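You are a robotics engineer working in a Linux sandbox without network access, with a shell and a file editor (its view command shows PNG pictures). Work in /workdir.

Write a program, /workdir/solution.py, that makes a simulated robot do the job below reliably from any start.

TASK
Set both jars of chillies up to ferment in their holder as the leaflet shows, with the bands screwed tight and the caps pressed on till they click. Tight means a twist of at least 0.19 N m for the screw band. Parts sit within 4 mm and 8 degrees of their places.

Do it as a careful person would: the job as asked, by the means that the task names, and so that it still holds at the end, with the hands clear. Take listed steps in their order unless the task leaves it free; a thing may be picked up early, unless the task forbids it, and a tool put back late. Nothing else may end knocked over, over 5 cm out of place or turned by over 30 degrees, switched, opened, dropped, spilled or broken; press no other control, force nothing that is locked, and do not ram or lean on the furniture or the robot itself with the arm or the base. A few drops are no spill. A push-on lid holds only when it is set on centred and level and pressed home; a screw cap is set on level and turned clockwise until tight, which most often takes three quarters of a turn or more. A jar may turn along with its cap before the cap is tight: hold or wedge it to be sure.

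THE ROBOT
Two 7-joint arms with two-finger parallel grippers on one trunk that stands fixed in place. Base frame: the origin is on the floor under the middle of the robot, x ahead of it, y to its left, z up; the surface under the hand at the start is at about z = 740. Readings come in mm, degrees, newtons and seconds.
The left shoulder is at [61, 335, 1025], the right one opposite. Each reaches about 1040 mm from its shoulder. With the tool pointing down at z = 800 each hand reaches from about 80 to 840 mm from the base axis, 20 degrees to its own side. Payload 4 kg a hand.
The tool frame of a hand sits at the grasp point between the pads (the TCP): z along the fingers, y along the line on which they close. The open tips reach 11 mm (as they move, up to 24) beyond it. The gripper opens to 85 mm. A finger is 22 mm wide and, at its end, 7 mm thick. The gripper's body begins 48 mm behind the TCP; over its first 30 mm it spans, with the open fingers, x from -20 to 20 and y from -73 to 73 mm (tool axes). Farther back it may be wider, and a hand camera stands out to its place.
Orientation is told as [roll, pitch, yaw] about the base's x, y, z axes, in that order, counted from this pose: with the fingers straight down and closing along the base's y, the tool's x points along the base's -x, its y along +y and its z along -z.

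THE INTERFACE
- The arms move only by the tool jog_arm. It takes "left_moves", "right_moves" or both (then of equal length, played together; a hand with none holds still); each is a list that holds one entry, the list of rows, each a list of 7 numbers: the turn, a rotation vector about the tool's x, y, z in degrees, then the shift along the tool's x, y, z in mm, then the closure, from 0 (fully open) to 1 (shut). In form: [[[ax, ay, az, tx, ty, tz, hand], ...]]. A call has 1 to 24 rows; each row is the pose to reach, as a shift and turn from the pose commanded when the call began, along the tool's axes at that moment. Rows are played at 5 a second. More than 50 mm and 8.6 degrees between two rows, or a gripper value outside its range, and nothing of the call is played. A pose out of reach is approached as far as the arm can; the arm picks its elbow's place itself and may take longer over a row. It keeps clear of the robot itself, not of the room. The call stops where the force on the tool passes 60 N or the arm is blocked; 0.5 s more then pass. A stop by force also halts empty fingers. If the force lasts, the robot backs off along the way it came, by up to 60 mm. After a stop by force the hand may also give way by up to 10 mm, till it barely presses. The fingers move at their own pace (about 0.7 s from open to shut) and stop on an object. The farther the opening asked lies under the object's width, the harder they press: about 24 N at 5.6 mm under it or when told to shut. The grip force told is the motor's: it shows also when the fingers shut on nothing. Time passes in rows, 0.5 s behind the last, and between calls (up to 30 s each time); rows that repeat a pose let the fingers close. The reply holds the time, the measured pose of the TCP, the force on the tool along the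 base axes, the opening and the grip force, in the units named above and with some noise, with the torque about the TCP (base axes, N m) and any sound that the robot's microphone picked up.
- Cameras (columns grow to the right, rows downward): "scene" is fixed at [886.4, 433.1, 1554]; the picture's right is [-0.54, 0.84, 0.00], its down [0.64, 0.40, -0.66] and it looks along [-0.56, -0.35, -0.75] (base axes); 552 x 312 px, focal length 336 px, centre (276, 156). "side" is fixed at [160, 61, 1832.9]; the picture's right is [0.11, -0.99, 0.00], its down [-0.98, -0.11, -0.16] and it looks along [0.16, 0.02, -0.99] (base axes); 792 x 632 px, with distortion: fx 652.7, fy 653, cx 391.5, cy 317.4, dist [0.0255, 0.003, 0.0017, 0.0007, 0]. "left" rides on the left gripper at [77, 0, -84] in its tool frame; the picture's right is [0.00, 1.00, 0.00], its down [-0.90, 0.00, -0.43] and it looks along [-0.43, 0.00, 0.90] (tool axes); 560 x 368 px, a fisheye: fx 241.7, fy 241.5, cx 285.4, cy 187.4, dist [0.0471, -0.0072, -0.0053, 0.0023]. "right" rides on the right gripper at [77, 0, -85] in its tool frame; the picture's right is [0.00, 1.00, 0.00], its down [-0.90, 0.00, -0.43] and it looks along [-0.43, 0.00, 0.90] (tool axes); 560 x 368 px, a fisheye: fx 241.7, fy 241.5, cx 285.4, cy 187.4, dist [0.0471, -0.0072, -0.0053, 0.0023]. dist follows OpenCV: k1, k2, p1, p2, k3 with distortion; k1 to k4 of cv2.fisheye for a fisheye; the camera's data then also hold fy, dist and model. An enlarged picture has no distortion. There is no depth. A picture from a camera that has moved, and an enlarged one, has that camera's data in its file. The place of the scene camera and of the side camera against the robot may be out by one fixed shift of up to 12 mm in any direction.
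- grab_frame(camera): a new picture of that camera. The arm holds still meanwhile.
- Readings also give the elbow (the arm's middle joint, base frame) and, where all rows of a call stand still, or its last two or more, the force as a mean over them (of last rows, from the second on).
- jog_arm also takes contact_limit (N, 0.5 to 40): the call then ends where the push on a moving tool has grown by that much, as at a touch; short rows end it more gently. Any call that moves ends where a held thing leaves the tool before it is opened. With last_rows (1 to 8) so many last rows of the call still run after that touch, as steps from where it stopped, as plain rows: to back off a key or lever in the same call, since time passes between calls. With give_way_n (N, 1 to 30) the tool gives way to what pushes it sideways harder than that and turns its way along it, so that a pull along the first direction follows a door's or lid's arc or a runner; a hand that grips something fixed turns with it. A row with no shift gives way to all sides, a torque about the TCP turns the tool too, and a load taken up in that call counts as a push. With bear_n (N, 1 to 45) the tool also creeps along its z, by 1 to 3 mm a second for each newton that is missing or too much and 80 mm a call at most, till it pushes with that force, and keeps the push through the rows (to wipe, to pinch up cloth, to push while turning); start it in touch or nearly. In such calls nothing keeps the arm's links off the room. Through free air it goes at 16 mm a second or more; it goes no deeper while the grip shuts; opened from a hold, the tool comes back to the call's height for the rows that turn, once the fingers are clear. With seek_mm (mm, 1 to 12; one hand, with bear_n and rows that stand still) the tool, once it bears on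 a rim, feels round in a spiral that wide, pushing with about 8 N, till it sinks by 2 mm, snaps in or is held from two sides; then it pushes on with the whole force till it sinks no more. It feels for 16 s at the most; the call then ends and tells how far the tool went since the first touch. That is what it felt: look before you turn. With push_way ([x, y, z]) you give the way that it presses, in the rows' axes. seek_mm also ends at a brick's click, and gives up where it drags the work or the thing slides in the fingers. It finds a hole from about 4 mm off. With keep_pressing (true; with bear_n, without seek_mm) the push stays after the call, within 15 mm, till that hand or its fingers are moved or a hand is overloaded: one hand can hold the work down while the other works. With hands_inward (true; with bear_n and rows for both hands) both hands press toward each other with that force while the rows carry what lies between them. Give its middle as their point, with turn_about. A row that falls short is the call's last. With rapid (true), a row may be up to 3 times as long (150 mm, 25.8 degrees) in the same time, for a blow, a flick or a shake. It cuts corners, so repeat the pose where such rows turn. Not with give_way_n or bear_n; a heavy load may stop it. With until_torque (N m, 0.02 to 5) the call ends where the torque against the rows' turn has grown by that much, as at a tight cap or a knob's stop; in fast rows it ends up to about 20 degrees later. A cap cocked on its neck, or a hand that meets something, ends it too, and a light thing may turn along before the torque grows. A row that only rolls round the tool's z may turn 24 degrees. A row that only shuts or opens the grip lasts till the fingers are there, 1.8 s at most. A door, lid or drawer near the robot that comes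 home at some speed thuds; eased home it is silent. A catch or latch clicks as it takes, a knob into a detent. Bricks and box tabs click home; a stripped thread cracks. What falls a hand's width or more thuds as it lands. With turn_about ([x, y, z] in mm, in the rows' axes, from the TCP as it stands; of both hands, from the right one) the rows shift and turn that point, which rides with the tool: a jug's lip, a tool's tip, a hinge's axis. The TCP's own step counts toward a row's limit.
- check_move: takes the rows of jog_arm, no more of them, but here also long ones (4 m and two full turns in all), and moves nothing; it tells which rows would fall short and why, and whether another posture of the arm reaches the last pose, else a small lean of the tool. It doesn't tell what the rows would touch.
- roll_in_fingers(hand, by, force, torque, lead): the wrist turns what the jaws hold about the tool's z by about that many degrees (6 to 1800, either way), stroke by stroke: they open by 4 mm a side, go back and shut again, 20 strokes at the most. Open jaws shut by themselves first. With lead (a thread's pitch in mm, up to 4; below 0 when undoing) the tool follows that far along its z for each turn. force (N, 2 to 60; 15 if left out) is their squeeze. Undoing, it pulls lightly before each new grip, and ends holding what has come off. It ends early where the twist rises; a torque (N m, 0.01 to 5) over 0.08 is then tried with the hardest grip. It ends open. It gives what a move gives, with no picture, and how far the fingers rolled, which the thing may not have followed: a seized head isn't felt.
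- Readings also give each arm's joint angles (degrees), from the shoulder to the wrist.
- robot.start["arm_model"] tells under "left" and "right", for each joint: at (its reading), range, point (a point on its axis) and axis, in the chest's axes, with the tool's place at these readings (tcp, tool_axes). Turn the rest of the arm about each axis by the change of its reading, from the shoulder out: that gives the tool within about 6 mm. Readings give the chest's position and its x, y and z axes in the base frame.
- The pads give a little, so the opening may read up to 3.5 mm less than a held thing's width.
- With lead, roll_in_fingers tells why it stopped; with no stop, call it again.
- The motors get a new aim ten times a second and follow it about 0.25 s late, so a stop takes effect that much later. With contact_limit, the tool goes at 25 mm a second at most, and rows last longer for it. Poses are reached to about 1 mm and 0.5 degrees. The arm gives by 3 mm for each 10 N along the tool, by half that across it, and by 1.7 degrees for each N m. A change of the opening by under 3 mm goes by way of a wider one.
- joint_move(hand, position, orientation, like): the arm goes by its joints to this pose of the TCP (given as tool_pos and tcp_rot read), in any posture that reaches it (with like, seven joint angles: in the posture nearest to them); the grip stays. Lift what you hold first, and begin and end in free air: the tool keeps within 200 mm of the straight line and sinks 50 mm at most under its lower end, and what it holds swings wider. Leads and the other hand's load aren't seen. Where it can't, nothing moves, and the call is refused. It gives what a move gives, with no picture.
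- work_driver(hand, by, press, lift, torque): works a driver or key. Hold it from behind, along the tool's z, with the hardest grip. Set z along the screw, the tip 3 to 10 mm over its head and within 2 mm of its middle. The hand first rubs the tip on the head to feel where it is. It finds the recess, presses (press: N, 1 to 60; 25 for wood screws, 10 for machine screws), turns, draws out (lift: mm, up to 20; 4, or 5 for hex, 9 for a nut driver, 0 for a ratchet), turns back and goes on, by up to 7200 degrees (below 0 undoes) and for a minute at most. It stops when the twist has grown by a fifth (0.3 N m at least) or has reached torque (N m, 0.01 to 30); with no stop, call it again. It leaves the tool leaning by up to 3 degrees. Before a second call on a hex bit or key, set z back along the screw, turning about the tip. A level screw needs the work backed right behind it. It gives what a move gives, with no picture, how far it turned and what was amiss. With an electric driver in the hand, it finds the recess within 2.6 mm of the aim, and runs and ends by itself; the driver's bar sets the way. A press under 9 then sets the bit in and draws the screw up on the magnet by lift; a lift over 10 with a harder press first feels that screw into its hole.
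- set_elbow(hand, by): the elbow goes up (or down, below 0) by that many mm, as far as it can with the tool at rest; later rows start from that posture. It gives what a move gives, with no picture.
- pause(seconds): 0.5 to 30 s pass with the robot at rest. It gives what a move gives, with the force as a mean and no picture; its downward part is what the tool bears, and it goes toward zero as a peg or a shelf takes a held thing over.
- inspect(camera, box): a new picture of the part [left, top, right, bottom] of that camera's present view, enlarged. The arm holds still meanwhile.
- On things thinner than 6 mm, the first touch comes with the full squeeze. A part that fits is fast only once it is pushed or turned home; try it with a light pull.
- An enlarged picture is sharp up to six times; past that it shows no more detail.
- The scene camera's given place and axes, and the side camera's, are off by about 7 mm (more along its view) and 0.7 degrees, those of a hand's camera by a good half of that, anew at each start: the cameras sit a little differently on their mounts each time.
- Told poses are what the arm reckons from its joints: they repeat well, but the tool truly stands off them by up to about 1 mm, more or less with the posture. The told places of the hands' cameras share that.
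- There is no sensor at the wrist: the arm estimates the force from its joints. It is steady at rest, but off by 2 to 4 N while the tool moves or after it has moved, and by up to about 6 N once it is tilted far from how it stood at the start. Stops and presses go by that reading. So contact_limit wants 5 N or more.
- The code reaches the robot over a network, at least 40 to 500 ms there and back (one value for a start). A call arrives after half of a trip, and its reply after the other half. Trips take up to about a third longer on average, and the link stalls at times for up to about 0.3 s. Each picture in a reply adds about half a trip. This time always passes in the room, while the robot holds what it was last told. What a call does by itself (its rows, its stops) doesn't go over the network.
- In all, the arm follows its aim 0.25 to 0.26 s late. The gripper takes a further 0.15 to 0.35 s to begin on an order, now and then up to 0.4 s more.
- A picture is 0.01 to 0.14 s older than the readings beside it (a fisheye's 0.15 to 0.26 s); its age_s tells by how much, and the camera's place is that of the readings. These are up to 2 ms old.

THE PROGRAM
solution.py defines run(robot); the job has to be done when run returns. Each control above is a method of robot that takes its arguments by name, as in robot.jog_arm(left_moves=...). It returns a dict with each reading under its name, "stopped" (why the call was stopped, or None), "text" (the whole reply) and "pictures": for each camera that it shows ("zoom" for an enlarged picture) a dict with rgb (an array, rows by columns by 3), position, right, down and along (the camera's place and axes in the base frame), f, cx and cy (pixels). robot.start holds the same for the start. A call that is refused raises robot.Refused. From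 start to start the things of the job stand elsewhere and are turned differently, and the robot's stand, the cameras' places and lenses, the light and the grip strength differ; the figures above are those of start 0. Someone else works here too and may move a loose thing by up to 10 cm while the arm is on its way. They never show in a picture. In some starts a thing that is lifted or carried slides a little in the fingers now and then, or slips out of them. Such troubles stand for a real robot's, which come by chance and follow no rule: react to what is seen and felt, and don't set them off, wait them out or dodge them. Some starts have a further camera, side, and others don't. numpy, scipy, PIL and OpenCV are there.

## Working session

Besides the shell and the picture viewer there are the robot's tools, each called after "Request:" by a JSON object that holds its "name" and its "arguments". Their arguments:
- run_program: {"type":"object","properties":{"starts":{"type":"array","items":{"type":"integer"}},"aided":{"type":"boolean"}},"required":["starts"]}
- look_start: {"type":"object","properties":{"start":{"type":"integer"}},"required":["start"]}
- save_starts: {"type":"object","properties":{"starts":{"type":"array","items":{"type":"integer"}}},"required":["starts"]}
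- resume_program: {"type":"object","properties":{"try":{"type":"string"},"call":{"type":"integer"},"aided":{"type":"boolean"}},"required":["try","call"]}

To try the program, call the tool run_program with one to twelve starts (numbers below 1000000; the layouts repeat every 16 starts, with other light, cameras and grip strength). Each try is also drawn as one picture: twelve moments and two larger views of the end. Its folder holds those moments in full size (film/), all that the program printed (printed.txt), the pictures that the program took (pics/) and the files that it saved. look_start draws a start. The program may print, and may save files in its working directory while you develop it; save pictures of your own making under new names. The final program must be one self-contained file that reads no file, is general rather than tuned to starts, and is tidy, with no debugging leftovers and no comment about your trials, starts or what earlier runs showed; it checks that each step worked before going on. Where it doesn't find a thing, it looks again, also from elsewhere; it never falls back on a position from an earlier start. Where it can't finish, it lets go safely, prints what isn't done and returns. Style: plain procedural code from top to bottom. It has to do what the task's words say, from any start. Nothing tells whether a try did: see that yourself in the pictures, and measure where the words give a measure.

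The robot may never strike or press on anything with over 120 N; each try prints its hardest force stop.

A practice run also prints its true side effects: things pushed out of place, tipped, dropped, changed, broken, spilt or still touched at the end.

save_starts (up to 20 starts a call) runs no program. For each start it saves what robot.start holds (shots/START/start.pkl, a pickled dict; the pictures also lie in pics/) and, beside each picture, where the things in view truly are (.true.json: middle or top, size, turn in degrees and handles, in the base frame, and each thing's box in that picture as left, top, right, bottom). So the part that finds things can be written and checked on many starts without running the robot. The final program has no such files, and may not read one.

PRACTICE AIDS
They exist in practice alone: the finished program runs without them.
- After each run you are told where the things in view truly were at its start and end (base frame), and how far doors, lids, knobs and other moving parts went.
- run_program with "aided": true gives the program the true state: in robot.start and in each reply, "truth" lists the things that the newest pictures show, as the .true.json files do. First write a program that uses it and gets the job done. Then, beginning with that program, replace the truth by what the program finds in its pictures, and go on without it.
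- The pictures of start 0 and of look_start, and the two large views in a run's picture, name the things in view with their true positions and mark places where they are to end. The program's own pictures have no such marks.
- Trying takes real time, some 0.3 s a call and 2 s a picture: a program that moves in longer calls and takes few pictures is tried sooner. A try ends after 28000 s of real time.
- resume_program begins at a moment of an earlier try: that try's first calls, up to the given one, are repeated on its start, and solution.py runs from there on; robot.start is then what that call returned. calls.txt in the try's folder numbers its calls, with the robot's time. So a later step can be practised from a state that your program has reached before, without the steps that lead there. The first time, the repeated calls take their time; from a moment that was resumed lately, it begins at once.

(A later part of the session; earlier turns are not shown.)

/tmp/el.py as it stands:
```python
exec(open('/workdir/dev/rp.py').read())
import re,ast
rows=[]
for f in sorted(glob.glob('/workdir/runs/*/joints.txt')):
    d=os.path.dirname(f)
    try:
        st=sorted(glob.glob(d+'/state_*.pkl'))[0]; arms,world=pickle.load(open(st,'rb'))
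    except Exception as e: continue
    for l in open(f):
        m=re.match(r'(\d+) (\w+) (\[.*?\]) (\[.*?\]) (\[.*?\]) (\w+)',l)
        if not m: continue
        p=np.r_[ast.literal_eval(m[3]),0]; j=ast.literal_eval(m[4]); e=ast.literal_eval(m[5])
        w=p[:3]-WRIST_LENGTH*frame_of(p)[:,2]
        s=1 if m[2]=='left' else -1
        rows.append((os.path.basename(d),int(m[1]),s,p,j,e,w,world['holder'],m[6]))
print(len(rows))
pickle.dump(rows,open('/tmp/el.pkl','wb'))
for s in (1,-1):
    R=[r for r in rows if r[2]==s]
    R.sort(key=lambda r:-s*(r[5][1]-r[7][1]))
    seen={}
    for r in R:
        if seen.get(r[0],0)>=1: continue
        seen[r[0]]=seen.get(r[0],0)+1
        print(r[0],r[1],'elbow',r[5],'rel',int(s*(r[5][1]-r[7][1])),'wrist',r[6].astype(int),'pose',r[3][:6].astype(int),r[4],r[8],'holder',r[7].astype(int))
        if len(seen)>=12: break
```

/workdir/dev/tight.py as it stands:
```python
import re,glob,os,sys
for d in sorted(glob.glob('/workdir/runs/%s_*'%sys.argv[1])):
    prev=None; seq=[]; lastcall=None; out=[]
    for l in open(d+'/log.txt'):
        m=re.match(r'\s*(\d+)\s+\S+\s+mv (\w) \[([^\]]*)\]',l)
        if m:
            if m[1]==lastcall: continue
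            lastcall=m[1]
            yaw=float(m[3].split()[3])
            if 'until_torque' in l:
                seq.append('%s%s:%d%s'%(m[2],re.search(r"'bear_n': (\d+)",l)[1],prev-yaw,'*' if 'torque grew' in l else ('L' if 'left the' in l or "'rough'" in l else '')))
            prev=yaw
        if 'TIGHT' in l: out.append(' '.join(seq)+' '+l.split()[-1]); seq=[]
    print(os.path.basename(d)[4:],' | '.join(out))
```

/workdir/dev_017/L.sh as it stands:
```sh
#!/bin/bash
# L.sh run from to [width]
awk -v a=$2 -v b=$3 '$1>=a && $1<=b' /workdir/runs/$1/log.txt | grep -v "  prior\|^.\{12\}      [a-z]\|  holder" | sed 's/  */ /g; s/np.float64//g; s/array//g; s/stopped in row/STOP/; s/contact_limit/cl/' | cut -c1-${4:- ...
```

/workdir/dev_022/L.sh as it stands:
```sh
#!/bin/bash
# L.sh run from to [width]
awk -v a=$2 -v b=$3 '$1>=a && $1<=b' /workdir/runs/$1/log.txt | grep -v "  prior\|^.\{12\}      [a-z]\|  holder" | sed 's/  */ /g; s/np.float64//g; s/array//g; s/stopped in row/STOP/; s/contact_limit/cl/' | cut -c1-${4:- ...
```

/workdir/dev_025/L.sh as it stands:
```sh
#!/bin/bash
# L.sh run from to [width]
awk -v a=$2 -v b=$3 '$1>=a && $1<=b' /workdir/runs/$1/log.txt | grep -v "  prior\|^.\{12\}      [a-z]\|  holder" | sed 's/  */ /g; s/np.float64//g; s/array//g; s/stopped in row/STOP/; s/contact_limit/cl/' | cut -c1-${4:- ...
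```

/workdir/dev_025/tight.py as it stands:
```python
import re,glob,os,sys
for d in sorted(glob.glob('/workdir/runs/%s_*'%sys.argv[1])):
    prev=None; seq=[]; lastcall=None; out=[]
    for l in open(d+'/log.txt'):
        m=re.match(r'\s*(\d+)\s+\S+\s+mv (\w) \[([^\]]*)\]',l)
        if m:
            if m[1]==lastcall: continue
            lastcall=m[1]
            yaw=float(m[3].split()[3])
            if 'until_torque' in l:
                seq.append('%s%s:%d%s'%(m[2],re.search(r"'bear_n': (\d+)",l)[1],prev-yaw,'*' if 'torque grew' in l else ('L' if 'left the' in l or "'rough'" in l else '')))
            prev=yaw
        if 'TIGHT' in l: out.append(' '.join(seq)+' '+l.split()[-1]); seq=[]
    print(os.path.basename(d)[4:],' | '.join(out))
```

Request:
{"name": "run_program", "arguments": {"starts": [173,174,175,176,177,178,179,180,181,182,183,184]}}

```text
start 173: the program ran to its end; ended at 784 s after 439 calls; force stops 0; side effects: none; picture: runs/032_start173/film.png
truly, at the start (base frame, mm): red chilli jar middle [532.0, 532.0, 800.0], turned -148.0 degrees; pickling weight middle [615.0, 308.0, 763.0], turned -173.0 degrees; grommet lid middle [650.0, 433.0, 757.0], turned 61.0 degrees; airlock cup middle [400.0, 141.0, 783.0], turned 31.0 degrees; airlock bell middle [608.0, 181.0, 768.0], turned 173.0 degrees; green chilli jar middle [367.0, -175.0, 800.0], turned 74.0 degrees; pickling weight middle [663.0, -100.0, 753.0], turned 77.0 degrees; grommet lid middle [440.0, -10.0, 762.0], turned 95.0 degrees; airlock cup middle [360.0, -54.0, 783.0], turned 131.0 degrees; airlock bell middle [533.0, -193.0, 768.0], turned -118.0 degrees; screw band middle [398.0, 446.0, 758.0], turned 116.0 degrees; airlock cap middle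 [312.0, 302.0, 756.0], turned -78.0 degrees; screw band middle [296.0, 130.0, 755.0], turned -159.0 degrees; airlock cap middle [319.0, 48.0, 756.0], turned -153.0 degrees; jar holder middle [520.0, 160.0, 765.0], turned -90.0 degrees; blue prep board middle [470.0, 160.0, 753.0], turned -90.0 degrees
truly, at the end (base frame, mm): red chilli jar middle [520.0, 215.0, 812.0], turned -166.0 degrees; pickling weight middle [521.0, 215.0, 845.0], turned 17.0 degrees; grommet lid middle [521.0, 215.0, 868.0], turned -43.0 degrees; airlock cup middle [521.0, 215.0, 898.0], turned 46.0 degrees; airlock bell middle [521.0, 215.0, 910.0], turned -22.0 degrees; green chilli jar middle [520.0, 105.0, 812.0], turned 156.0 degrees; pickling weight middle [519.0, 105.0, 845.0], turned 160.0 degrees; grommet lid middle [520.0, 105.0, 868.0], turned 87.0 degrees; airlock cup middle [520.0, 105.0, 898.0], turned 146.0 degrees; airlock bell middle [520.0, 105.0, 910.0], turned -122.0 degrees; screw band middle [520.0, 215.0, 860.0], turned -175.0 degrees; airlock cap middle [521.0, 215.0, 928.0], turned 7.0 degrees; screw band middle [520.0, 105.0, 860.0], turned -21.0 degrees; airlock cap middle [520.0, 105.0, 928.0], turned -154.0 degrees; red drumette middle [620.0, -412.0, 758.0], turned 176.0 degrees; yellow drumette middle [620.0, -349.0, 759.0], turned -2.0 degrees
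[439] Both jars are set up.

start 174: the program ran to its end; ended at 813 s after 465 calls; force stops 0; side effects: none; picture: runs/032_start174/film.png
truly, at the start (base frame, mm): red chilli jar middle [394.0, 282.0, 800.0], turned 159.0 degrees; pickling weight middle [476.0, 306.0, 763.0], turned -106.0 degrees; grommet lid middle [671.0, 470.0, 762.0], turned 174.0 degrees; airlock cup middle [337.0, 172.0, 773.0], turned -156.0 degrees; airlock bell middle [672.0, 83.0, 768.0], turned -10.0 degrees; green chilli jar middle [430.0, -23.0, 800.0], turned 0.0 degrees; pickling weight middle [576.0, -177.0, 763.0], turned -15.0 degrees; grommet lid middle [427.0, -228.0, 762.0], turned 62.0 degrees; airlock cup middle [615.0, 285.0, 783.0], turned -15.0 degrees; airlock bell middle [511.0, -101.0, 768.0], turned 131.0 degrees; screw band middle [579.0, 438.0, 758.0], turned 40.0 degrees; airlock cap middle [419.0, 459.0, 756.0], turned 31.0 degrees; screw band middle [642.0, -256.0, 758.0], turned 151.0 degrees; airlock cap middle [580.0, -61.0, 756.0], turned -34.0 degrees; jar holder middle [570.0, 110.0, 765.0], turned -90.0 degrees; blue prep board middle [520.0, 110.0, 753.0], turned -90.0 degrees
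truly, at the end (base frame, mm): red chilli jar middle [570.0, 165.0, 812.0], turned 150.0 degrees; pickling weight middle [571.0, 165.0, 845.0], turned -113.0 degrees; grommet lid middle [570.0, 166.0, 868.0], turned 164.0 degrees; airlock cup middle [569.0, 54.0, 898.0], turned -156.0 degrees; airlock bell middle [570.0, 167.0, 910.0], turned 109.0 degrees; green chilli jar middle [570.0, 55.0, 812.0], turned -107.0 degrees; pickling weight middle [570.0, 55.0, 845.0], turned 59.0 degrees; grommet lid middle [570.0, 54.0, 868.0], turned 45.0 degrees; airlock cup middle [570.0, 166.0, 898.0], turned -15.0 degrees; airlock bell middle [570.0, 55.0, 910.0], turned 129.0 degrees; screw band middle [570.0, 165.0, 860.0], turned 94.0 degrees; airlock cap middle [570.0, 166.0, 928.0], turned 33.0 degrees; screw band middle [570.0, 55.0, 860.0], turned -80.0 degrees; airlock cap middle [569.0, 54.0, 928.0], turned -35.0 degrees; yellow drumette middle [670.0, -399.0, 759.0], turned -2.0 degrees; red drumette middle [670.0, -462.0, 758.0], turned 176.0 degrees
[214] red jar: the band has been moved
[220] red jar: the band is not where it was
[465] Both jars are set up.

start 175: the program ran to its end; ended at 706 s after 463 calls; force stops 0; side effects: none; picture: runs/032_start175/film.png
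truly, at the start (base frame, mm): red chilli jar middle [429.0, 246.0, 800.0], turned 136.0 degrees; pickling weight middle [409.0, 414.0, 763.0], turned 77.0 degrees; grommet lid middle [467.0, 22.0, 762.0], turned -45.0 degrees; airlock cup middle [622.0, -36.0, 783.0], turned -148.0 degrees; airlock bell middle [670.0, 285.0, 768.0], turned -5.0 degrees; green chilli jar middle [541.0, -249.0, 800.0], turned 94.0 degrees; pickling weight middle [559.0, -135.0, 763.0], turned -157.0 degrees; grommet lid middle [351.0, 102.0, 759.0], turned 94.0 degrees; airlock cup middle [457.0, 105.0, 783.0], turned -132.0 degrees; airlock bell middle [328.0, -115.0, 758.0], turned 27.0 degrees; screw band middle [710.0, 418.0, 748.0], turned 7.0 degrees; airlock cap middle [518.0, 373.0, 756.0], turned -106.0 degrees; screw band middle [372.0, -200.0, 758.0], turned -14.0 degrees; airlock cap middle [362.0, -28.0, 756.0], turned 79.0 degrees; jar holder middle [570.0, 110.0, 765.0], turned -90.0 degrees; blue prep board middle [520.0, 110.0, 753.0], turned -90.0 degrees
truly, at the end (base frame, mm): red chilli jar middle [569.0, 166.0, 812.0], turned -146.0 degrees; pickling weight middle [569.0, 165.0, 845.0], turned 67.0 degrees; grommet lid middle [569.0, 56.0, 868.0], turned -38.0 degrees; airlock cup middle [568.0, 56.0, 898.0], turned -147.0 degrees; airlock bell middle [570.0, 167.0, 910.0], turned -153.0 degrees; green chilli jar middle [569.0, 55.0, 812.0], turned 0.0 degrees; pickling weight middle [568.0, 54.0, 845.0], turned -161.0 degrees; grommet lid middle [569.0, 166.0, 868.0], turned -175.0 degrees; airlock cup middle [569.0, 166.0, 898.0], turned -133.0 degrees; airlock bell middle [569.0, 56.0, 910.0], turned 30.0 degrees; screw band middle [569.0, 166.0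, 860.0], turned -7.0 degrees; airlock cap middle [569.0, 166.0, 928.0], turned -105.0 degrees; screw band middle [569.0, 55.0, 860.0], turned 129.0 degrees; airlock cap middle [568.0, 56.0, 928.0], turned 79.0 degrees; yellow drumette middle [670.0, -399.0, 759.0], turned -2.0 degrees; red drumette middle [670.0, -462.0, 758.0], turned 176.0 degrees
[110] red jar: the red jar is not where it was
[463] Both jars are set up.

start 176: the program ran to its end; ended at 792 s after 480 calls; force stops 0; side effects: none; picture: runs/032_start176/film.png
truly, at the start (base frame, mm): red chilli jar middle [574.0, 419.0, 800.0], turned -80.0 degrees; pickling weight middle [516.0, 245.0, 763.0], turned -114.0 degrees; grommet lid middle [392.0, 280.0, 762.0], turned 71.0 degrees; airlock cup middle [296.0, 355.0, 783.0], turned 150.0 degrees; airlock bell middle [302.0, -46.0, 768.0], turned 36.0 degrees; green chilli jar middle [547.0, -173.0, 800.0], turned -94.0 degrees; pickling weight middle [242.0, -85.0, 758.0], turned -125.0 degrees; grommet lid middle [302.0, -276.0, 762.0], turned -58.0 degrees; airlock cup middle [291.0, 38.0, 783.0], turned 103.0 degrees; airlock bell middle [238.0, -144.0, 750.0], turned 89.0 degrees; screw band middle [292.0, 249.0, 758.0], turned -12.0 degrees; airlock cap middle [275.0, 174.0, 756.0], turned 75.0 degrees; screw band middle [341.0, -168.0, 758.0], turned 38.0 degrees; airlock cap middle [564.0, -264.0, 756.0], turned -38.0 degrees; jar holder middle [470.0, 60.0, 765.0], turned -90.0 degrees; blue prep board middle [420.0, 60.0, 753.0], turned -90.0 degrees
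truly, at the end (base frame, mm): red chilli jar middle [470.0, 115.0, 812.0], turned -175.0 degrees; pickling weight middle [470.0, 115.0, 845.0], turned -121.0 degrees; grommet lid middle [470.0, 115.0, 868.0], turned 61.0 degrees; airlock cup middle [470.0, 115.0, 898.0], turned 165.0 degrees; airlock bell middle [471.0, 115.0, 910.0], turned 31.0 degrees; green chilli jar middle [469.0, 5.0, 812.0], turned 8.0 degrees; pickling weight middle [470.0, 4.0, 845.0], turned -128.0 degrees; grommet lid middle [469.0, 4.0, 868.0], turned -56.0 degrees; airlock cup middle [469.0, 4.0, 898.0], turned 43.0 degrees; airlock bell middle [470.0, 3.0, 910.0], turned -18.0 degrees; screw band middle [470.0, 115.0, 860.0], turned 115.0 degrees; airlock cap middle [470.0, 115.0, 928.0], turned 147.0 degrees; screw band middle [469.0, 5.0, 860.0], turned -179.0 degrees; airlock cap middle [469.0, 4.0, 928.0], turned -38.0 degrees; yellow drumette middle [570.0, -449.0, 759.0], turned -2.0 degrees; red drumette middle [570.0, -512.0, 758.0], turned 176.0 degrees
[171] green jar: the lid has been moved
[177] green jar: the lid is not where it was
[480] Both jars are set up.

start 177: the program ran to its end; ended at 848 s after 465 calls; force stops 0; side effects: none; picture: runs/032_start177/film.png
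truly, at the start (base frame, mm): red chilli jar middle [363.0, 358.0, 800.0], turned -66.0 degrees; pickling weight middle [544.0, 380.0, 763.0], turned 59.0 degrees; grommet lid middle [413.0, 102.0, 762.0], turned 111.0 degrees; airlock cup middle [342.0, 201.0, 783.0], turned -3.0 degrees; airlock bell middle [581.0, 147.0, 768.0], turned -137.0 degrees; green chilli jar middle [469.0, -282.0, 800.0], turned 54.0 degrees; pickling weight middle [575.0, -325.0, 763.0], turned -177.0 degrees; grommet lid middle [288.0, -282.0, 754.0], turned 114.0 degrees; airlock cup middle [285.0, -68.0, 773.0], turned -34.0 degrees; airlock bell middle [544.0, -122.0, 768.0], turned -109.0 degrees; screw band middle [507.0, 287.0, 758.0], turned 104.0 degrees; airlock cap middle [305.0, 139.0, 754.0], turned -61.0 degrees; screw band middle [648.0, -308.0, 754.0], turned -79.0 degrees; airlock cap middle [395.0, -198.0, 756.0], turned -56.0 degrees; jar holder middle [520.0, 10.0, 765.0], turned -90.0 degrees; blue prep board middle [470.0, 10.0, 753.0], turned -90.0 degrees
truly, at the end (base frame, mm): red chilli jar middle [519.0, 65.0, 812.0], turned -168.0 degrees; pickling weight middle [518.0, 64.0, 845.0], turned 45.0 degrees; grommet lid middle [519.0, 64.0, 868.0], turned 84.0 degrees; airlock cup middle [519.0, 64.0, 898.0], turned 48.0 degrees; airlock bell middle [519.0, 64.0, 910.0], turned 132.0 degrees; green chilli jar middle [519.0, -45.0, 812.0], turned 121.0 degrees; pickling weight middle [519.0, -45.0, 845.0], turned 161.0 degrees; grommet lid middle [519.0, -45.0, 868.0], turned -120.0 degrees; airlock cup middle [518.0, -44.0, 898.0], turned -79.0 degrees; airlock bell middle [518.0, -45.0, 910.0], turned -32.0 degrees; screw band middle [519.0, 65.0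, 860.0], turned -121.0 degrees; airlock cap middle [519.0, 64.0, 928.0], turned -21.0 degrees; screw band middle [519.0, -45.0, 860.0], turned 30.0 degrees; airlock cap middle [518.0, -44.0, 928.0], turned -55.0 degrees; yellow drumette middle [620.0, -499.0, 759.0], turned -2.0 degrees; brown drumette middle [620.0, -438.0, 758.0], turned -176.0 degrees
[338] red jar: the cup slipped out of the fingers
[345] red jar: no clear grasp of the cup was found
[349] red jar: no clear grasp of the cup was found
[465] Both jars are set up.

start 178: the program ran to its end; ended at 814 s after 441 calls; force stops 0; side effects: none; picture: runs/032_start178/film.png
truly, at the start (base frame, mm): red chilli jar middle [568.0, 323.0, 800.0], turned 71.0 degrees; pickling weight middle [544.0, 447.0, 761.0], turned -103.0 degrees; grommet lid middle [424.0, 229.0, 762.0], turned -43.0 degrees; airlock cup middle [432.0, 16.0, 783.0], turned -47.0 degrees; airlock bell middle [422.0, 112.0, 768.0], turned 36.0 degrees; green chilli jar middle [512.0, -258.0, 800.0], turned -10.0 degrees; pickling weight middle [595.0, -296.0, 763.0], turned -60.0 degrees; grommet lid middle [301.0, -153.0, 759.0], turned 15.0 degrees; airlock cup middle [377.0, -124.0, 783.0], turned -144.0 degrees; airlock bell middle [342.0, 155.0, 768.0], turned -18.0 degrees; screw band middle [298.0, 61.0, 755.0], turned -15.0 degrees; airlock cap middle [287.0, 323.0, 746.0], turned -46.0 degrees; screw band middle [472.0, -108.0, 758.0], turned -141.0 degrees; airlock cap middle [290.0, -232.0, 746.0], turned -127.0 degrees; jar holder middle [520.0, 60.0, 765.0], turned -90.0 degrees; blue prep board middle [470.0, 60.0, 753.0], turned -90.0 degrees
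truly, at the end (base frame, mm): red chilli jar middle [520.0, 115.0, 812.0], turned -29.0 degrees; pickling weight middle [519.0, 115.0, 845.0], turned -139.0 degrees; grommet lid middle [520.0, 116.0, 868.0], turned -75.0 degrees; airlock cup middle [520.0, 116.0, 898.0], turned -2.0 degrees; airlock bell middle [520.0, 6.0, 910.0], turned -13.0 degrees; green chilli jar middle [519.0, 5.0, 812.0], turned 74.0 degrees; pickling weight middle [520.0, 5.0, 845.0], turned -61.0 degrees; grommet lid middle [519.0, 5.0, 868.0], turned 167.0 degrees; airlock cup middle [520.0, 5.0, 898.0], turned 171.0 degrees; airlock bell middle [520.0, 116.0, 910.0], turned -15.0 degrees; screw band middle [520.0, 115.0, 860.0], turned 121.0 degrees; airlock cap middle [520.0, 116.0, 928.0], turned 68.0 degrees; screw band middle [519.0, 5.0, 860.0], turned -105.0 degrees; airlock cap middle [520.0, 5.0, 928.0], turned 109.0 degrees; yellow drumette middle [620.0, -449.0, 759.0], turned -2.0 degrees; red drumette middle [620.0, -512.0, 758.0], turned 176.0 degrees
[441] Both jars are set up.

start 179: the program ran to its end; ended at 745 s after 461 calls; force stops 0; side effects: none; picture: runs/032_start179/film.png
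truly, at the start (base frame, mm): red chilli jar middle [657.0, 445.0, 795.0], turned 171.0 degrees; pickling weight middle [603.0, 349.0, 763.0], turned -76.0 degrees; grommet lid middle [472.0, 525.0, 762.0], turned 118.0 degrees; airlock cup middle [439.0, 447.0, 783.0], turned 167.0 degrees; airlock bell middle [290.0, 208.0, 758.0], turned 63.0 degrees; green chilli jar middle [592.0, -24.0, 800.0], turned -105.0 degrees; pickling weight middle [530.0, -228.0, 760.0], turned 43.0 degrees; grommet lid middle [373.0, -63.0, 762.0], turned 156.0 degrees; airlock cup middle [548.0, 318.0, 783.0], turned -170.0 degrees; airlock bell middle [529.0, -25.0, 768.0], turned 80.0 degrees; screw band middle [421.0, 357.0, 758.0], turned -16.0 degrees; airlock cap middle [355.0, 442.0, 756.0], turned 38.0 degrees; screw band middle [397.0, -203.0, 758.0], turned -23.0 degrees; airlock cap middle [638.0, -147.0, 753.0], turned -111.0 degrees; jar holder middle [520.0, 160.0, 765.0], turned -90.0 degrees; blue prep board middle [470.0, 160.0, 753.0], turned -90.0 degrees
truly, at the end (base frame, mm): red chilli jar middle [520.0, 214.0, 812.0], turned 160.0 degrees; pickling weight middle [518.0, 214.0, 845.0], turned 158.0 degrees; grommet lid middle [520.0, 215.0, 868.0], turned 102.0 degrees; airlock cup middle [520.0, 215.0, 898.0], turned 164.0 degrees; airlock bell middle [519.0, 215.0, 910.0], turned -69.0 degrees; green chilli jar middle [520.0, 104.0, 812.0], turned 155.0 degrees; pickling weight middle [519.0, 104.0, 845.0], turned 151.0 degrees; grommet lid middle [519.0, 105.0, 868.0], turned 146.0 degrees; airlock cup middle [519.0, 105.0, 898.0], turned 174.0 degrees; airlock bell middle [520.0, 106.0, 910.0], turned 76.0 degrees; screw band middle [520.0,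 214.0, 860.0], turned 91.0 degrees; airlock cap middle [520.0, 215.0, 928.0], turned 38.0 degrees; screw band middle [520.0, 104.0, 860.0], turned 114.0 degrees; airlock cap middle [519.0, 105.0, 928.0], turned -92.0 degrees; red drumette middle [620.0, -412.0, 758.0], turned 176.0 degrees; yellow drumette middle [620.0, -349.0, 759.0], turned -2.0 degrees
[461] Both jars are set up.

start 180: the program ran to its end; ended at 787 s after 460 calls; force stops 0; side effects: none; picture: runs/032_start180/film.png
truly, at the start (base frame, mm): red chilli jar middle [482.0, 432.0, 800.0], turned -81.0 degrees; pickling weight middle [474.0, 323.0, 763.0], turned 178.0 degrees; grommet lid middle [460.0, 238.0, 762.0], turned 131.0 degrees; airlock cup middle [382.0, 148.0, 783.0], turned -72.0 degrees; airlock bell middle [571.0, 18.0, 768.0], turned 177.0 degrees; green chilli jar middle [355.0, -140.0, 800.0], turned 103.0 degrees; pickling weight middle [415.0, -274.0, 763.0], turned 66.0 degrees; grommet lid middle [555.0, -34.0, 762.0], turned 1.0 degrees; airlock cup middle [470.0, -154.0, 783.0], turned -158.0 degrees; airlock bell middle [318.0, 175.0, 768.0], turned -93.0 degrees; screw band middle [311.0, 386.0, 758.0], turned -107.0 degrees; airlock cap middle [241.0, 180.0, 751.0], turned 8.0 degrees; screw band middle [334.0, -264.0, 758.0], turned -175.0 degrees; airlock cap middle [236.0, 85.0, 746.0], turned 10.0 degrees; brown drumette middle [570.0, -388.0, 758.0], turned -176.0 degrees; jar holder middle [470.0, 60.0, 765.0], turned -90.0 degrees
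truly, at the end (base frame, mm): red chilli jar middle [470.0, 115.0, 812.0], turned 2.0 degrees; pickling weight middle [470.0, 115.0, 845.0], turned 170.0 degrees; grommet lid middle [470.0, 115.0, 868.0], turned 121.0 degrees; airlock cup middle [470.0, 115.0, 898.0], turned -87.0 degrees; airlock bell middle [469.0, 4.0, 910.0], turned -49.0 degrees; green chilli jar middle [469.0, 5.0, 812.0], turned 176.0 degrees; pickling weight middle [469.0, 5.0, 845.0], turned 48.0 degrees; grommet lid middle [469.0, 5.0, 868.0], turned 28.0 degrees; airlock cup middle [468.0, 4.0, 898.0], turned 158.0 degrees; airlock bell middle [471.0, 115.0, 910.0], turned -95.0 degrees; screw band middle [470.0, 115.0, 860.0], turned 5.0 degrees; airlock cap middle [470.0, 115.0, 928.0], turned -104.0 degrees; screw band middle [469.0, 5.0, 860.0], turned -46.0 degrees; airlock cap middle [468.0, 4.0, 928.0], turned 10.0 degrees; yellow drumette middle [570.0, -449.0, 759.0], turned -2.0 degrees; red drumette middle [570.0, -512.0, 758.0], turned 176.0 degrees
[193] red jar: the lid has been moved
[199] red jar: the lid is not where it was
[460] Both jars are set up.

start 181: the program ran to its end; ended at 702 s after 423 calls; force stops 0; side effects: none; picture: runs/032_start181/film.png
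truly, at the start (base frame, mm): red chilli jar middle [642.0, 344.0, 800.0], turned -26.0 degrees; pickling weight middle [675.0, 457.0, 763.0], turned 107.0 degrees; grommet lid middle [361.0, 144.0, 762.0], turned -95.0 degrees; airlock cup middle [475.0, 265.0, 783.0], turned -99.0 degrees; airlock bell middle [669.0, 164.0, 768.0], turned 19.0 degrees; green chilli jar middle [634.0, -40.0, 800.0], turned 144.0 degrees; pickling weight middle [630.0, -159.0, 763.0], turned 165.0 degrees; grommet lid middle [537.0, 6.0, 762.0], turned 17.0 degrees; airlock cup middle [349.0, 287.0, 773.0], turned -154.0 degrees; airlock bell middle [345.0, 213.0, 758.0], turned 62.0 degrees; screw band middle [405.0, 398.0, 758.0], turned 124.0 degrees; airlock cap middle [489.0, 363.0, 756.0], turned 28.0 degrees; screw band middle [420.0, -73.0, 758.0], turned 164.0 degrees; airlock cap middle [421.0, -192.0, 756.0], turned -127.0 degrees; blue prep board middle [520.0, 160.0, 753.0], turned -90.0 degrees; jar holder middle [570.0, 160.0, 765.0], turned -90.0 degrees
truly, at the end (base frame, mm): red chilli jar middle [569.0, 215.0, 812.0], turned -38.0 degrees; pickling weight middle [569.0, 215.0, 845.0], turned 92.0 degrees; grommet lid middle [569.0, 216.0, 868.0], turned -106.0 degrees; airlock cup middle [568.0, 106.0, 898.0], turned -99.0 degrees; airlock bell middle [569.0, 106.0, 910.0], turned 77.0 degrees; green chilli jar middle [569.0, 105.0, 812.0], turned 38.0 degrees; pickling weight middle [568.0, 105.0, 845.0], turned 166.0 degrees; grommet lid middle [569.0, 106.0, 868.0], turned -13.0 degrees; airlock cup middle [569.0, 216.0, 898.0], turned -163.0 degrees; airlock bell middle [570.0, 216.0, 910.0], turned 58.0 degrees; screw band middle [569.0, 215.0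, 860.0], turned -100.0 degrees; airlock cap middle [569.0, 216.0, 928.0], turned 28.0 degrees; screw band middle [569.0, 105.0, 860.0], turned -64.0 degrees; airlock cap middle [568.0, 106.0, 928.0], turned -127.0 degrees; red drumette middle [670.0, -412.0, 758.0], turned 176.0 degrees; yellow drumette middle [670.0, -349.0, 759.0], turned -2.0 degrees
[423] Both jars are set up.

start 182: the program ran to its end; ended at 715 s after 442 calls; force stops 0; side effects: none; picture: runs/032_start182/film.png
truly, at the start (base frame, mm): red chilli jar middle [521.0, 257.0, 800.0], turned -14.0 degrees; pickling weight middle [411.0, 221.0, 763.0], turned -140.0 degrees; grommet lid middle [281.0, 305.0, 762.0], turned 13.0 degrees; airlock cup middle [516.0, -116.0, 783.0], turned 40.0 degrees; airlock bell middle [577.0, 93.0, 768.0], turned 97.0 degrees; green chilli jar middle [366.0, 26.0, 800.0], turned -168.0 degrees; pickling weight middle [253.0, -48.0, 761.0], turned 8.0 degrees; grommet lid middle [361.0, 110.0, 762.0], turned -44.0 degrees; airlock cup middle [391.0, -40.0, 783.0], turned 80.0 degrees; airlock bell middle [574.0, -242.0, 768.0], turned -89.0 degrees; screw band middle [432.0, 379.0, 758.0], turned -84.0 degrees; airlock cap middle [511.0, 435.0, 756.0], turned 86.0 degrees; screw band middle [448.0, -270.0, 758.0], turned -55.0 degrees; airlock cap middle [332.0, -76.0, 756.0], turned 24.0 degrees; jar holder middle [470.0, 60.0, 765.0], turned -90.0 degrees; blue prep board middle [420.0, 60.0, 753.0], turned -90.0 degrees
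truly, at the end (base frame, mm): red chilli jar middle [470.0, 115.0, 812.0], turned -20.0 degrees; pickling weight middle [469.0, 116.0, 845.0], turned -149.0 degrees; grommet lid middle [469.0, 115.0, 868.0], turned 9.0 degrees; airlock cup middle [469.0, 5.0, 898.0], turned -5.0 degrees; airlock bell middle [469.0, 116.0, 910.0], turned -124.0 degrees; green chilli jar middle [469.0, 5.0, 812.0], turned 95.0 degrees; pickling weight middle [470.0, 6.0, 845.0], turned 0.0 degrees; grommet lid middle [469.0, 5.0, 868.0], turned -98.0 degrees; airlock cup middle [469.0, 115.0, 898.0], turned 95.0 degrees; airlock bell middle [469.0, 4.0, 910.0], turned -88.0 degrees; screw band middle [470.0, 115.0, 860.0], turned 58.0 degrees; airlock cap middle [469.0, 115.0, 928.0], turned 86.0 degrees; screw band middle [469.0, 5.0, 860.0], turned 83.0 degrees; airlock cap middle [469.0, 5.0, 928.0], turned 23.0 degrees; yellow drumette middle [570.0, -449.0, 759.0], turned -2.0 degrees; red drumette middle [570.0, -512.0, 758.0], turned 176.0 degrees
[442] Both jars are set up.

start 183: the program ran to its end; ended at 661 s after 439 calls; force stops 0; side effects: none; picture: runs/032_start183/film.png
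truly, at the start (base frame, mm): red chilli jar middle [286.0, 260.0, 795.0], turned 72.0 degrees; pickling weight middle [386.0, 132.0, 763.0], turned 163.0 degrees; grommet lid middle [523.0, 336.0, 762.0], turned 1.0 degrees; airlock cup middle [616.0, 45.0, 783.0], turned -19.0 degrees; airlock bell middle [328.0, -148.0, 768.0], turned -27.0 degrees; green chilli jar middle [546.0, -395.0, 800.0], turned -146.0 degrees; pickling weight middle [429.0, -74.0, 763.0], turned -9.0 degrees; grommet lid middle [574.0, -282.0, 762.0], turned 162.0 degrees; airlock cup middle [313.0, 69.0, 783.0], turned -57.0 degrees; airlock bell middle [312.0, -272.0, 768.0], turned 12.0 degrees; screw band middle [560.0, 243.0, 758.0], turned 116.0 degrees; airlock cap middle [419.0, 287.0, 756.0], turned -154.0 degrees; screw band middle [391.0, -260.0, 758.0], turned -78.0 degrees; airlock cap middle [318.0, -335.0, 756.0], turned -70.0 degrees; jar holder middle [520.0, -40.0, 765.0], turned -90.0 degrees; blue prep board middle [470.0, -40.0, 753.0], turned -90.0 degrees
truly, at the end (base frame, mm): red chilli jar middle [519.0, 16.0, 812.0], turned -82.0 degrees; pickling weight middle [521.0, 16.0, 845.0], turned -49.0 degrees; grommet lid middle [520.0, 16.0, 868.0], turned 1.0 degrees; airlock cup middle [520.0, -94.0, 898.0], turned -64.0 degrees; airlock bell middle [521.0, 15.0, 910.0], turned -31.0 degrees; green chilli jar middle [520.0, -95.0, 812.0], turned -68.0 degrees; pickling weight middle [519.0, -95.0, 845.0], turned 42.0 degrees; grommet lid middle [520.0, -94.0, 868.0], turned 147.0 degrees; airlock cup middle [521.0, 16.0, 898.0], turned -57.0 degrees; airlock bell middle [519.0, -95.0, 910.0], turned -146.0 degrees; screw band middle [519.0, 16.0, 860.0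], turned -97.0 degrees; airlock cap middle [521.0, 16.0, 928.0], turned -154.0 degrees; screw band middle [520.0, -95.0, 860.0], turned 57.0 degrees; airlock cap middle [520.0, -94.0, 928.0], turned 50.0 degrees; yellow drumette middle [620.0, -549.0, 759.0], turned -2.0 degrees; brown drumette middle [620.0, -488.0, 758.0], turned -176.0 degrees
[439] Both jars are set up.

start 184: the program ran to its end; ended at 720 s after 468 calls; force stops 0; side effects: none; picture: runs/032_start184/film.png
truly, at the start (base frame, mm): red chilli jar middle [405.0, 380.0, 800.0], turned -125.0 degrees; pickling weight middle [303.0, 355.0, 763.0], turned 158.0 degrees; grommet lid middle [413.0, 262.0, 762.0], turned 146.0 degrees; airlock cup middle [317.0, -235.0, 783.0], turned -154.0 degrees; airlock bell middle [346.0, 184.0, 768.0], turned -143.0 degrees; green chilli jar middle [328.0, -328.0, 800.0], turned -108.0 degrees; pickling weight middle [563.0, -337.0, 763.0], turned 79.0 degrees; grommet lid middle [466.0, -160.0, 762.0], turned 100.0 degrees; airlock cup middle [268.0, 265.0, 783.0], turned 164.0 degrees; airlock bell middle [564.0, 81.0, 768.0], turned -65.0 degrees; screw band middle [552.0, 209.0, 758.0], turned -11.0 degrees; airlock cap middle [375.0, 59.0, 756.0], turned 148.0 degrees; screw band middle [389.0, -186.0, 758.0], turned 170.0 degrees; airlock cap middle [256.0, -119.0, 755.0], turned 62.0 degrees; leaflet middle [722.0, 105.0, 873.0], turned -85.0 degrees; jar holder middle [470.0, 10.0, 765.0], turned -90.0 degrees
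truly, at the end (base frame, mm): red chilli jar middle [470.0, 66.0, 812.0], turned -45.0 degrees; pickling weight middle [469.0, 65.0, 845.0], turned -43.0 degrees; grommet lid middle [470.0, 66.0, 868.0], turned -118.0 degrees; airlock cup middle [471.0, -46.0, 898.0], turned 161.0 degrees; airlock bell middle [470.0, 67.0, 910.0], turned 157.0 degrees; green chilli jar middle [470.0, -45.0, 812.0], turned -26.0 degrees; pickling weight middle [470.0, -45.0, 845.0], turned 68.0 degrees; grommet lid middle [470.0, -46.0, 868.0], turned 57.0 degrees; airlock cup middle [469.0, 66.0, 898.0], turned -123.0 degrees; airlock bell middle [471.0, -46.0, 910.0], turned 57.0 degrees; screw band middle [470.0, 66.0, 860.0], turned -85.0 degrees; airlock cap middle [469.0, 66.0, 928.0], turned -167.0 degrees; screw band middle [470.0, -45.0, 860.0], turned -55.0 degrees; airlock cap middle [471.0, -46.0, 928.0], turned -54.0 degrees; yellow drumette middle [570.0, -499.0, 759.0], turned -2.0 degrees; brown drumette middle [570.0, -438.0, 758.0], turned -176.0 degrees
[182] green jar: the fingers did not close on the lid
[188] green jar: the lid is not where it was
[468] Both jars are set up.
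```

```bash
cd /workdir; cp -r dev dev_032; python3 dev/tight.py 032; sed -i "s#runs/\*/joints.txt#runs/03[0-9]*/joints.txt#" /tmp/el.py; python3 /tmp/el.py | head -7 | cut -c1-170; dev/L.sh 032_start177 330 385 200 | grep -v " mv \|loose"
```

```text
start173 l32:71* l38:5* True | l32:71* l38:6* True
start174 l32:74* l38:1* True | r32:94 r38:7* r38:2* True
start175 l32:65* l38:29 l38:1* l42:1* True | l32:75* l38:4* True
start176 l32:70* l38:3* True | r32:66* r38:1* True
start177 l32:71* l38:3* True | r32:83* r38:2* True
start178 l32:74* l38:1* True | r32:71* r38:4* True
start179 l32:62* l38:6* True | l32:73* l38:2* True
start180 l32:68* l38:2* True | r32:77* r38:2* True
start181 l32:76* l38:2* True | l32:82* l38:3* True
start182 l32:71* l38:2* True | r32:71* r38:5* True
start183 l32:72* l38:3* True | r32:81* r38:1* True
start184 l32:69* l38:3* True | r32:69* r38:5* True
4810
031_start154 222 elbow [378, 564, 1170] rel 553 wrist [ 600  404 1013] pose [591 206 777 -94 -40   2] [-35, 70, -54, 84, 14, 46, -90] lower holder [518  10   0]
031_start157 332 elbow [191, 710, 1150] rel 549 wrist [ 306  458 1002] pose [ 544  449  804 -182   -2  -50] [-70, 74, -65, 137, -23, -52, 81] take holder [518 160   0]
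030_start144 186 elbow [329, 576, 1236] rel 515 wrist [ 526  463 1018] pose [ 531  265  781 -269  -40   -1] [-41, 60, -42, 98, -5, 40, 107] set_fingers holder [468  60   
030_start167 175 elbow [455, 466, 1072] rel 506 wrist [669 296 916] pose [ 416  155  810 -331  -34   61] [-18, 84, -51, 65, 4, 98, 127] let_go holder [519 -40   0]
030_start149 181 elbow [250, 655, 1213] rel 495 wrist [ 490  612 1012] pose [625 464 777 -48 -30 -27] [-58, 64, -45, 92, -2, 28, -93] lower holder [568 159   0]
031_start144 158 elbow [419, 532, 1109] rel 471 wrist [ 728  500 1058] pose [ 542  277  954 -310  -54   45] [-28, 79, -59, 39, -2, 118, 114] go_to_view holder [468  60   
 330 615.6 MEAS cup 0.98 tilt 0 -> e 0.99 c 1.00 cup [341.4 200.8 750.1] tilt 0.1 score 0.99
 331 615.6 CLOSE cup [341.4 200.8 750.2] tilt 0.1 score 0.99 cpu 0.3
 332 615.6 grasp (([ 341.4, 200.8, 817.2, -195. , 0. , -0. , 0. ]), 50) cpu 0.3
 338 628.2 PRINT red jar: the cup slipped out of the fingers
 342 632.6 MEAS cup 0.58 tilt 90 -> e 0.78 c 1.00 cup [398.6 135.9 766.2] tilt 91.8 score 0.75
 342 632.6 grasp None cpu 0.1
 344 641.2 MEAS cup 0.75 tilt 92 -> e 0.75 c 1.00 cup [398.5 136. 768. ] tilt 92.1 score 0.72
 345 641.2 CLOSE cup [398.5 136.1 768.1] tilt 92.1 score 0.76 cpu 1.3
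 345 641.2 grasp None cpu 0.1
 345 641.2 PRINT red jar: no clear grasp of the cup was found
 346 644.9 grasp None cpu 0.1
 348 646.7 MEAS cup 1.00 tilt 92 -> e 0.76 c 1.00 cup [398.6 136.4 768. ] tilt 92.2 score 0.73
 349 646.7 CLOSE cup [398.6 136.4 768. ] tilt 92.2 score 0.76 cpu 1.3
 349 646.7 grasp None cpu 0.1
 349 646.7 PRINT red jar: no clear grasp of the cup was found
 353 655.0 grasp (([431.7, 94.5, 781. , -51.7, 1.8, 1.4, -0. ]), 50) cpu 0.1
 355 661.0 MEAS cup 1.00 tilt 92 -> e 0.77 c 1.00 cup [399.1 135. 768.4] tilt 93.6 score 0.74
 356 661.0 CLOSE cup [399.1 135. 768.3] tilt 93.5 score 0.77 cpu 2.1
 357 661.0 grasp (([425.4, 102.6, 780.9, -51. , 2.7, 2.2, -0. ]), 50) cpu 0.1
 364 678.3 HELD cup [522. 64.2 932.6] tilt 87.7 score 0.84 tool [40.4 0.3 15.7] [-57.3 0.3]
 365 678.3 TARGET [518.6 63.3] pocket [519.2 64.9]
 370 692.2 LOWER above 3.7 foot [518.3 63.8 103.7]
 374 699.7 PLACED cup [519.4 63.2 864.6] tilt 0.3 score 0.91 shift [ 0.7 -0.1 -0.4]
 374 699.7 ===== red jar bell
 377 705.0 grasp (([579.5, 147.3, 797.8, -90. , 0. , -0. , 0. ]), 40) cpu 0.4
 379 709.7 MEAS bell 0.86 tilt 1 -> e 0.97 c 1.00 bell [580.3 146.9 749.8] tilt 0.1 score 0.97
 380 709.7 CLOSE bell [580.3 146.9 749.8] tilt 0.1 score 0.97 cpu 0.4
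 381 709.7 grasp (([580.3, 146.9, 797.8, -90. , 0. , -0. , 0. ]), 40) cpu 0.4
```

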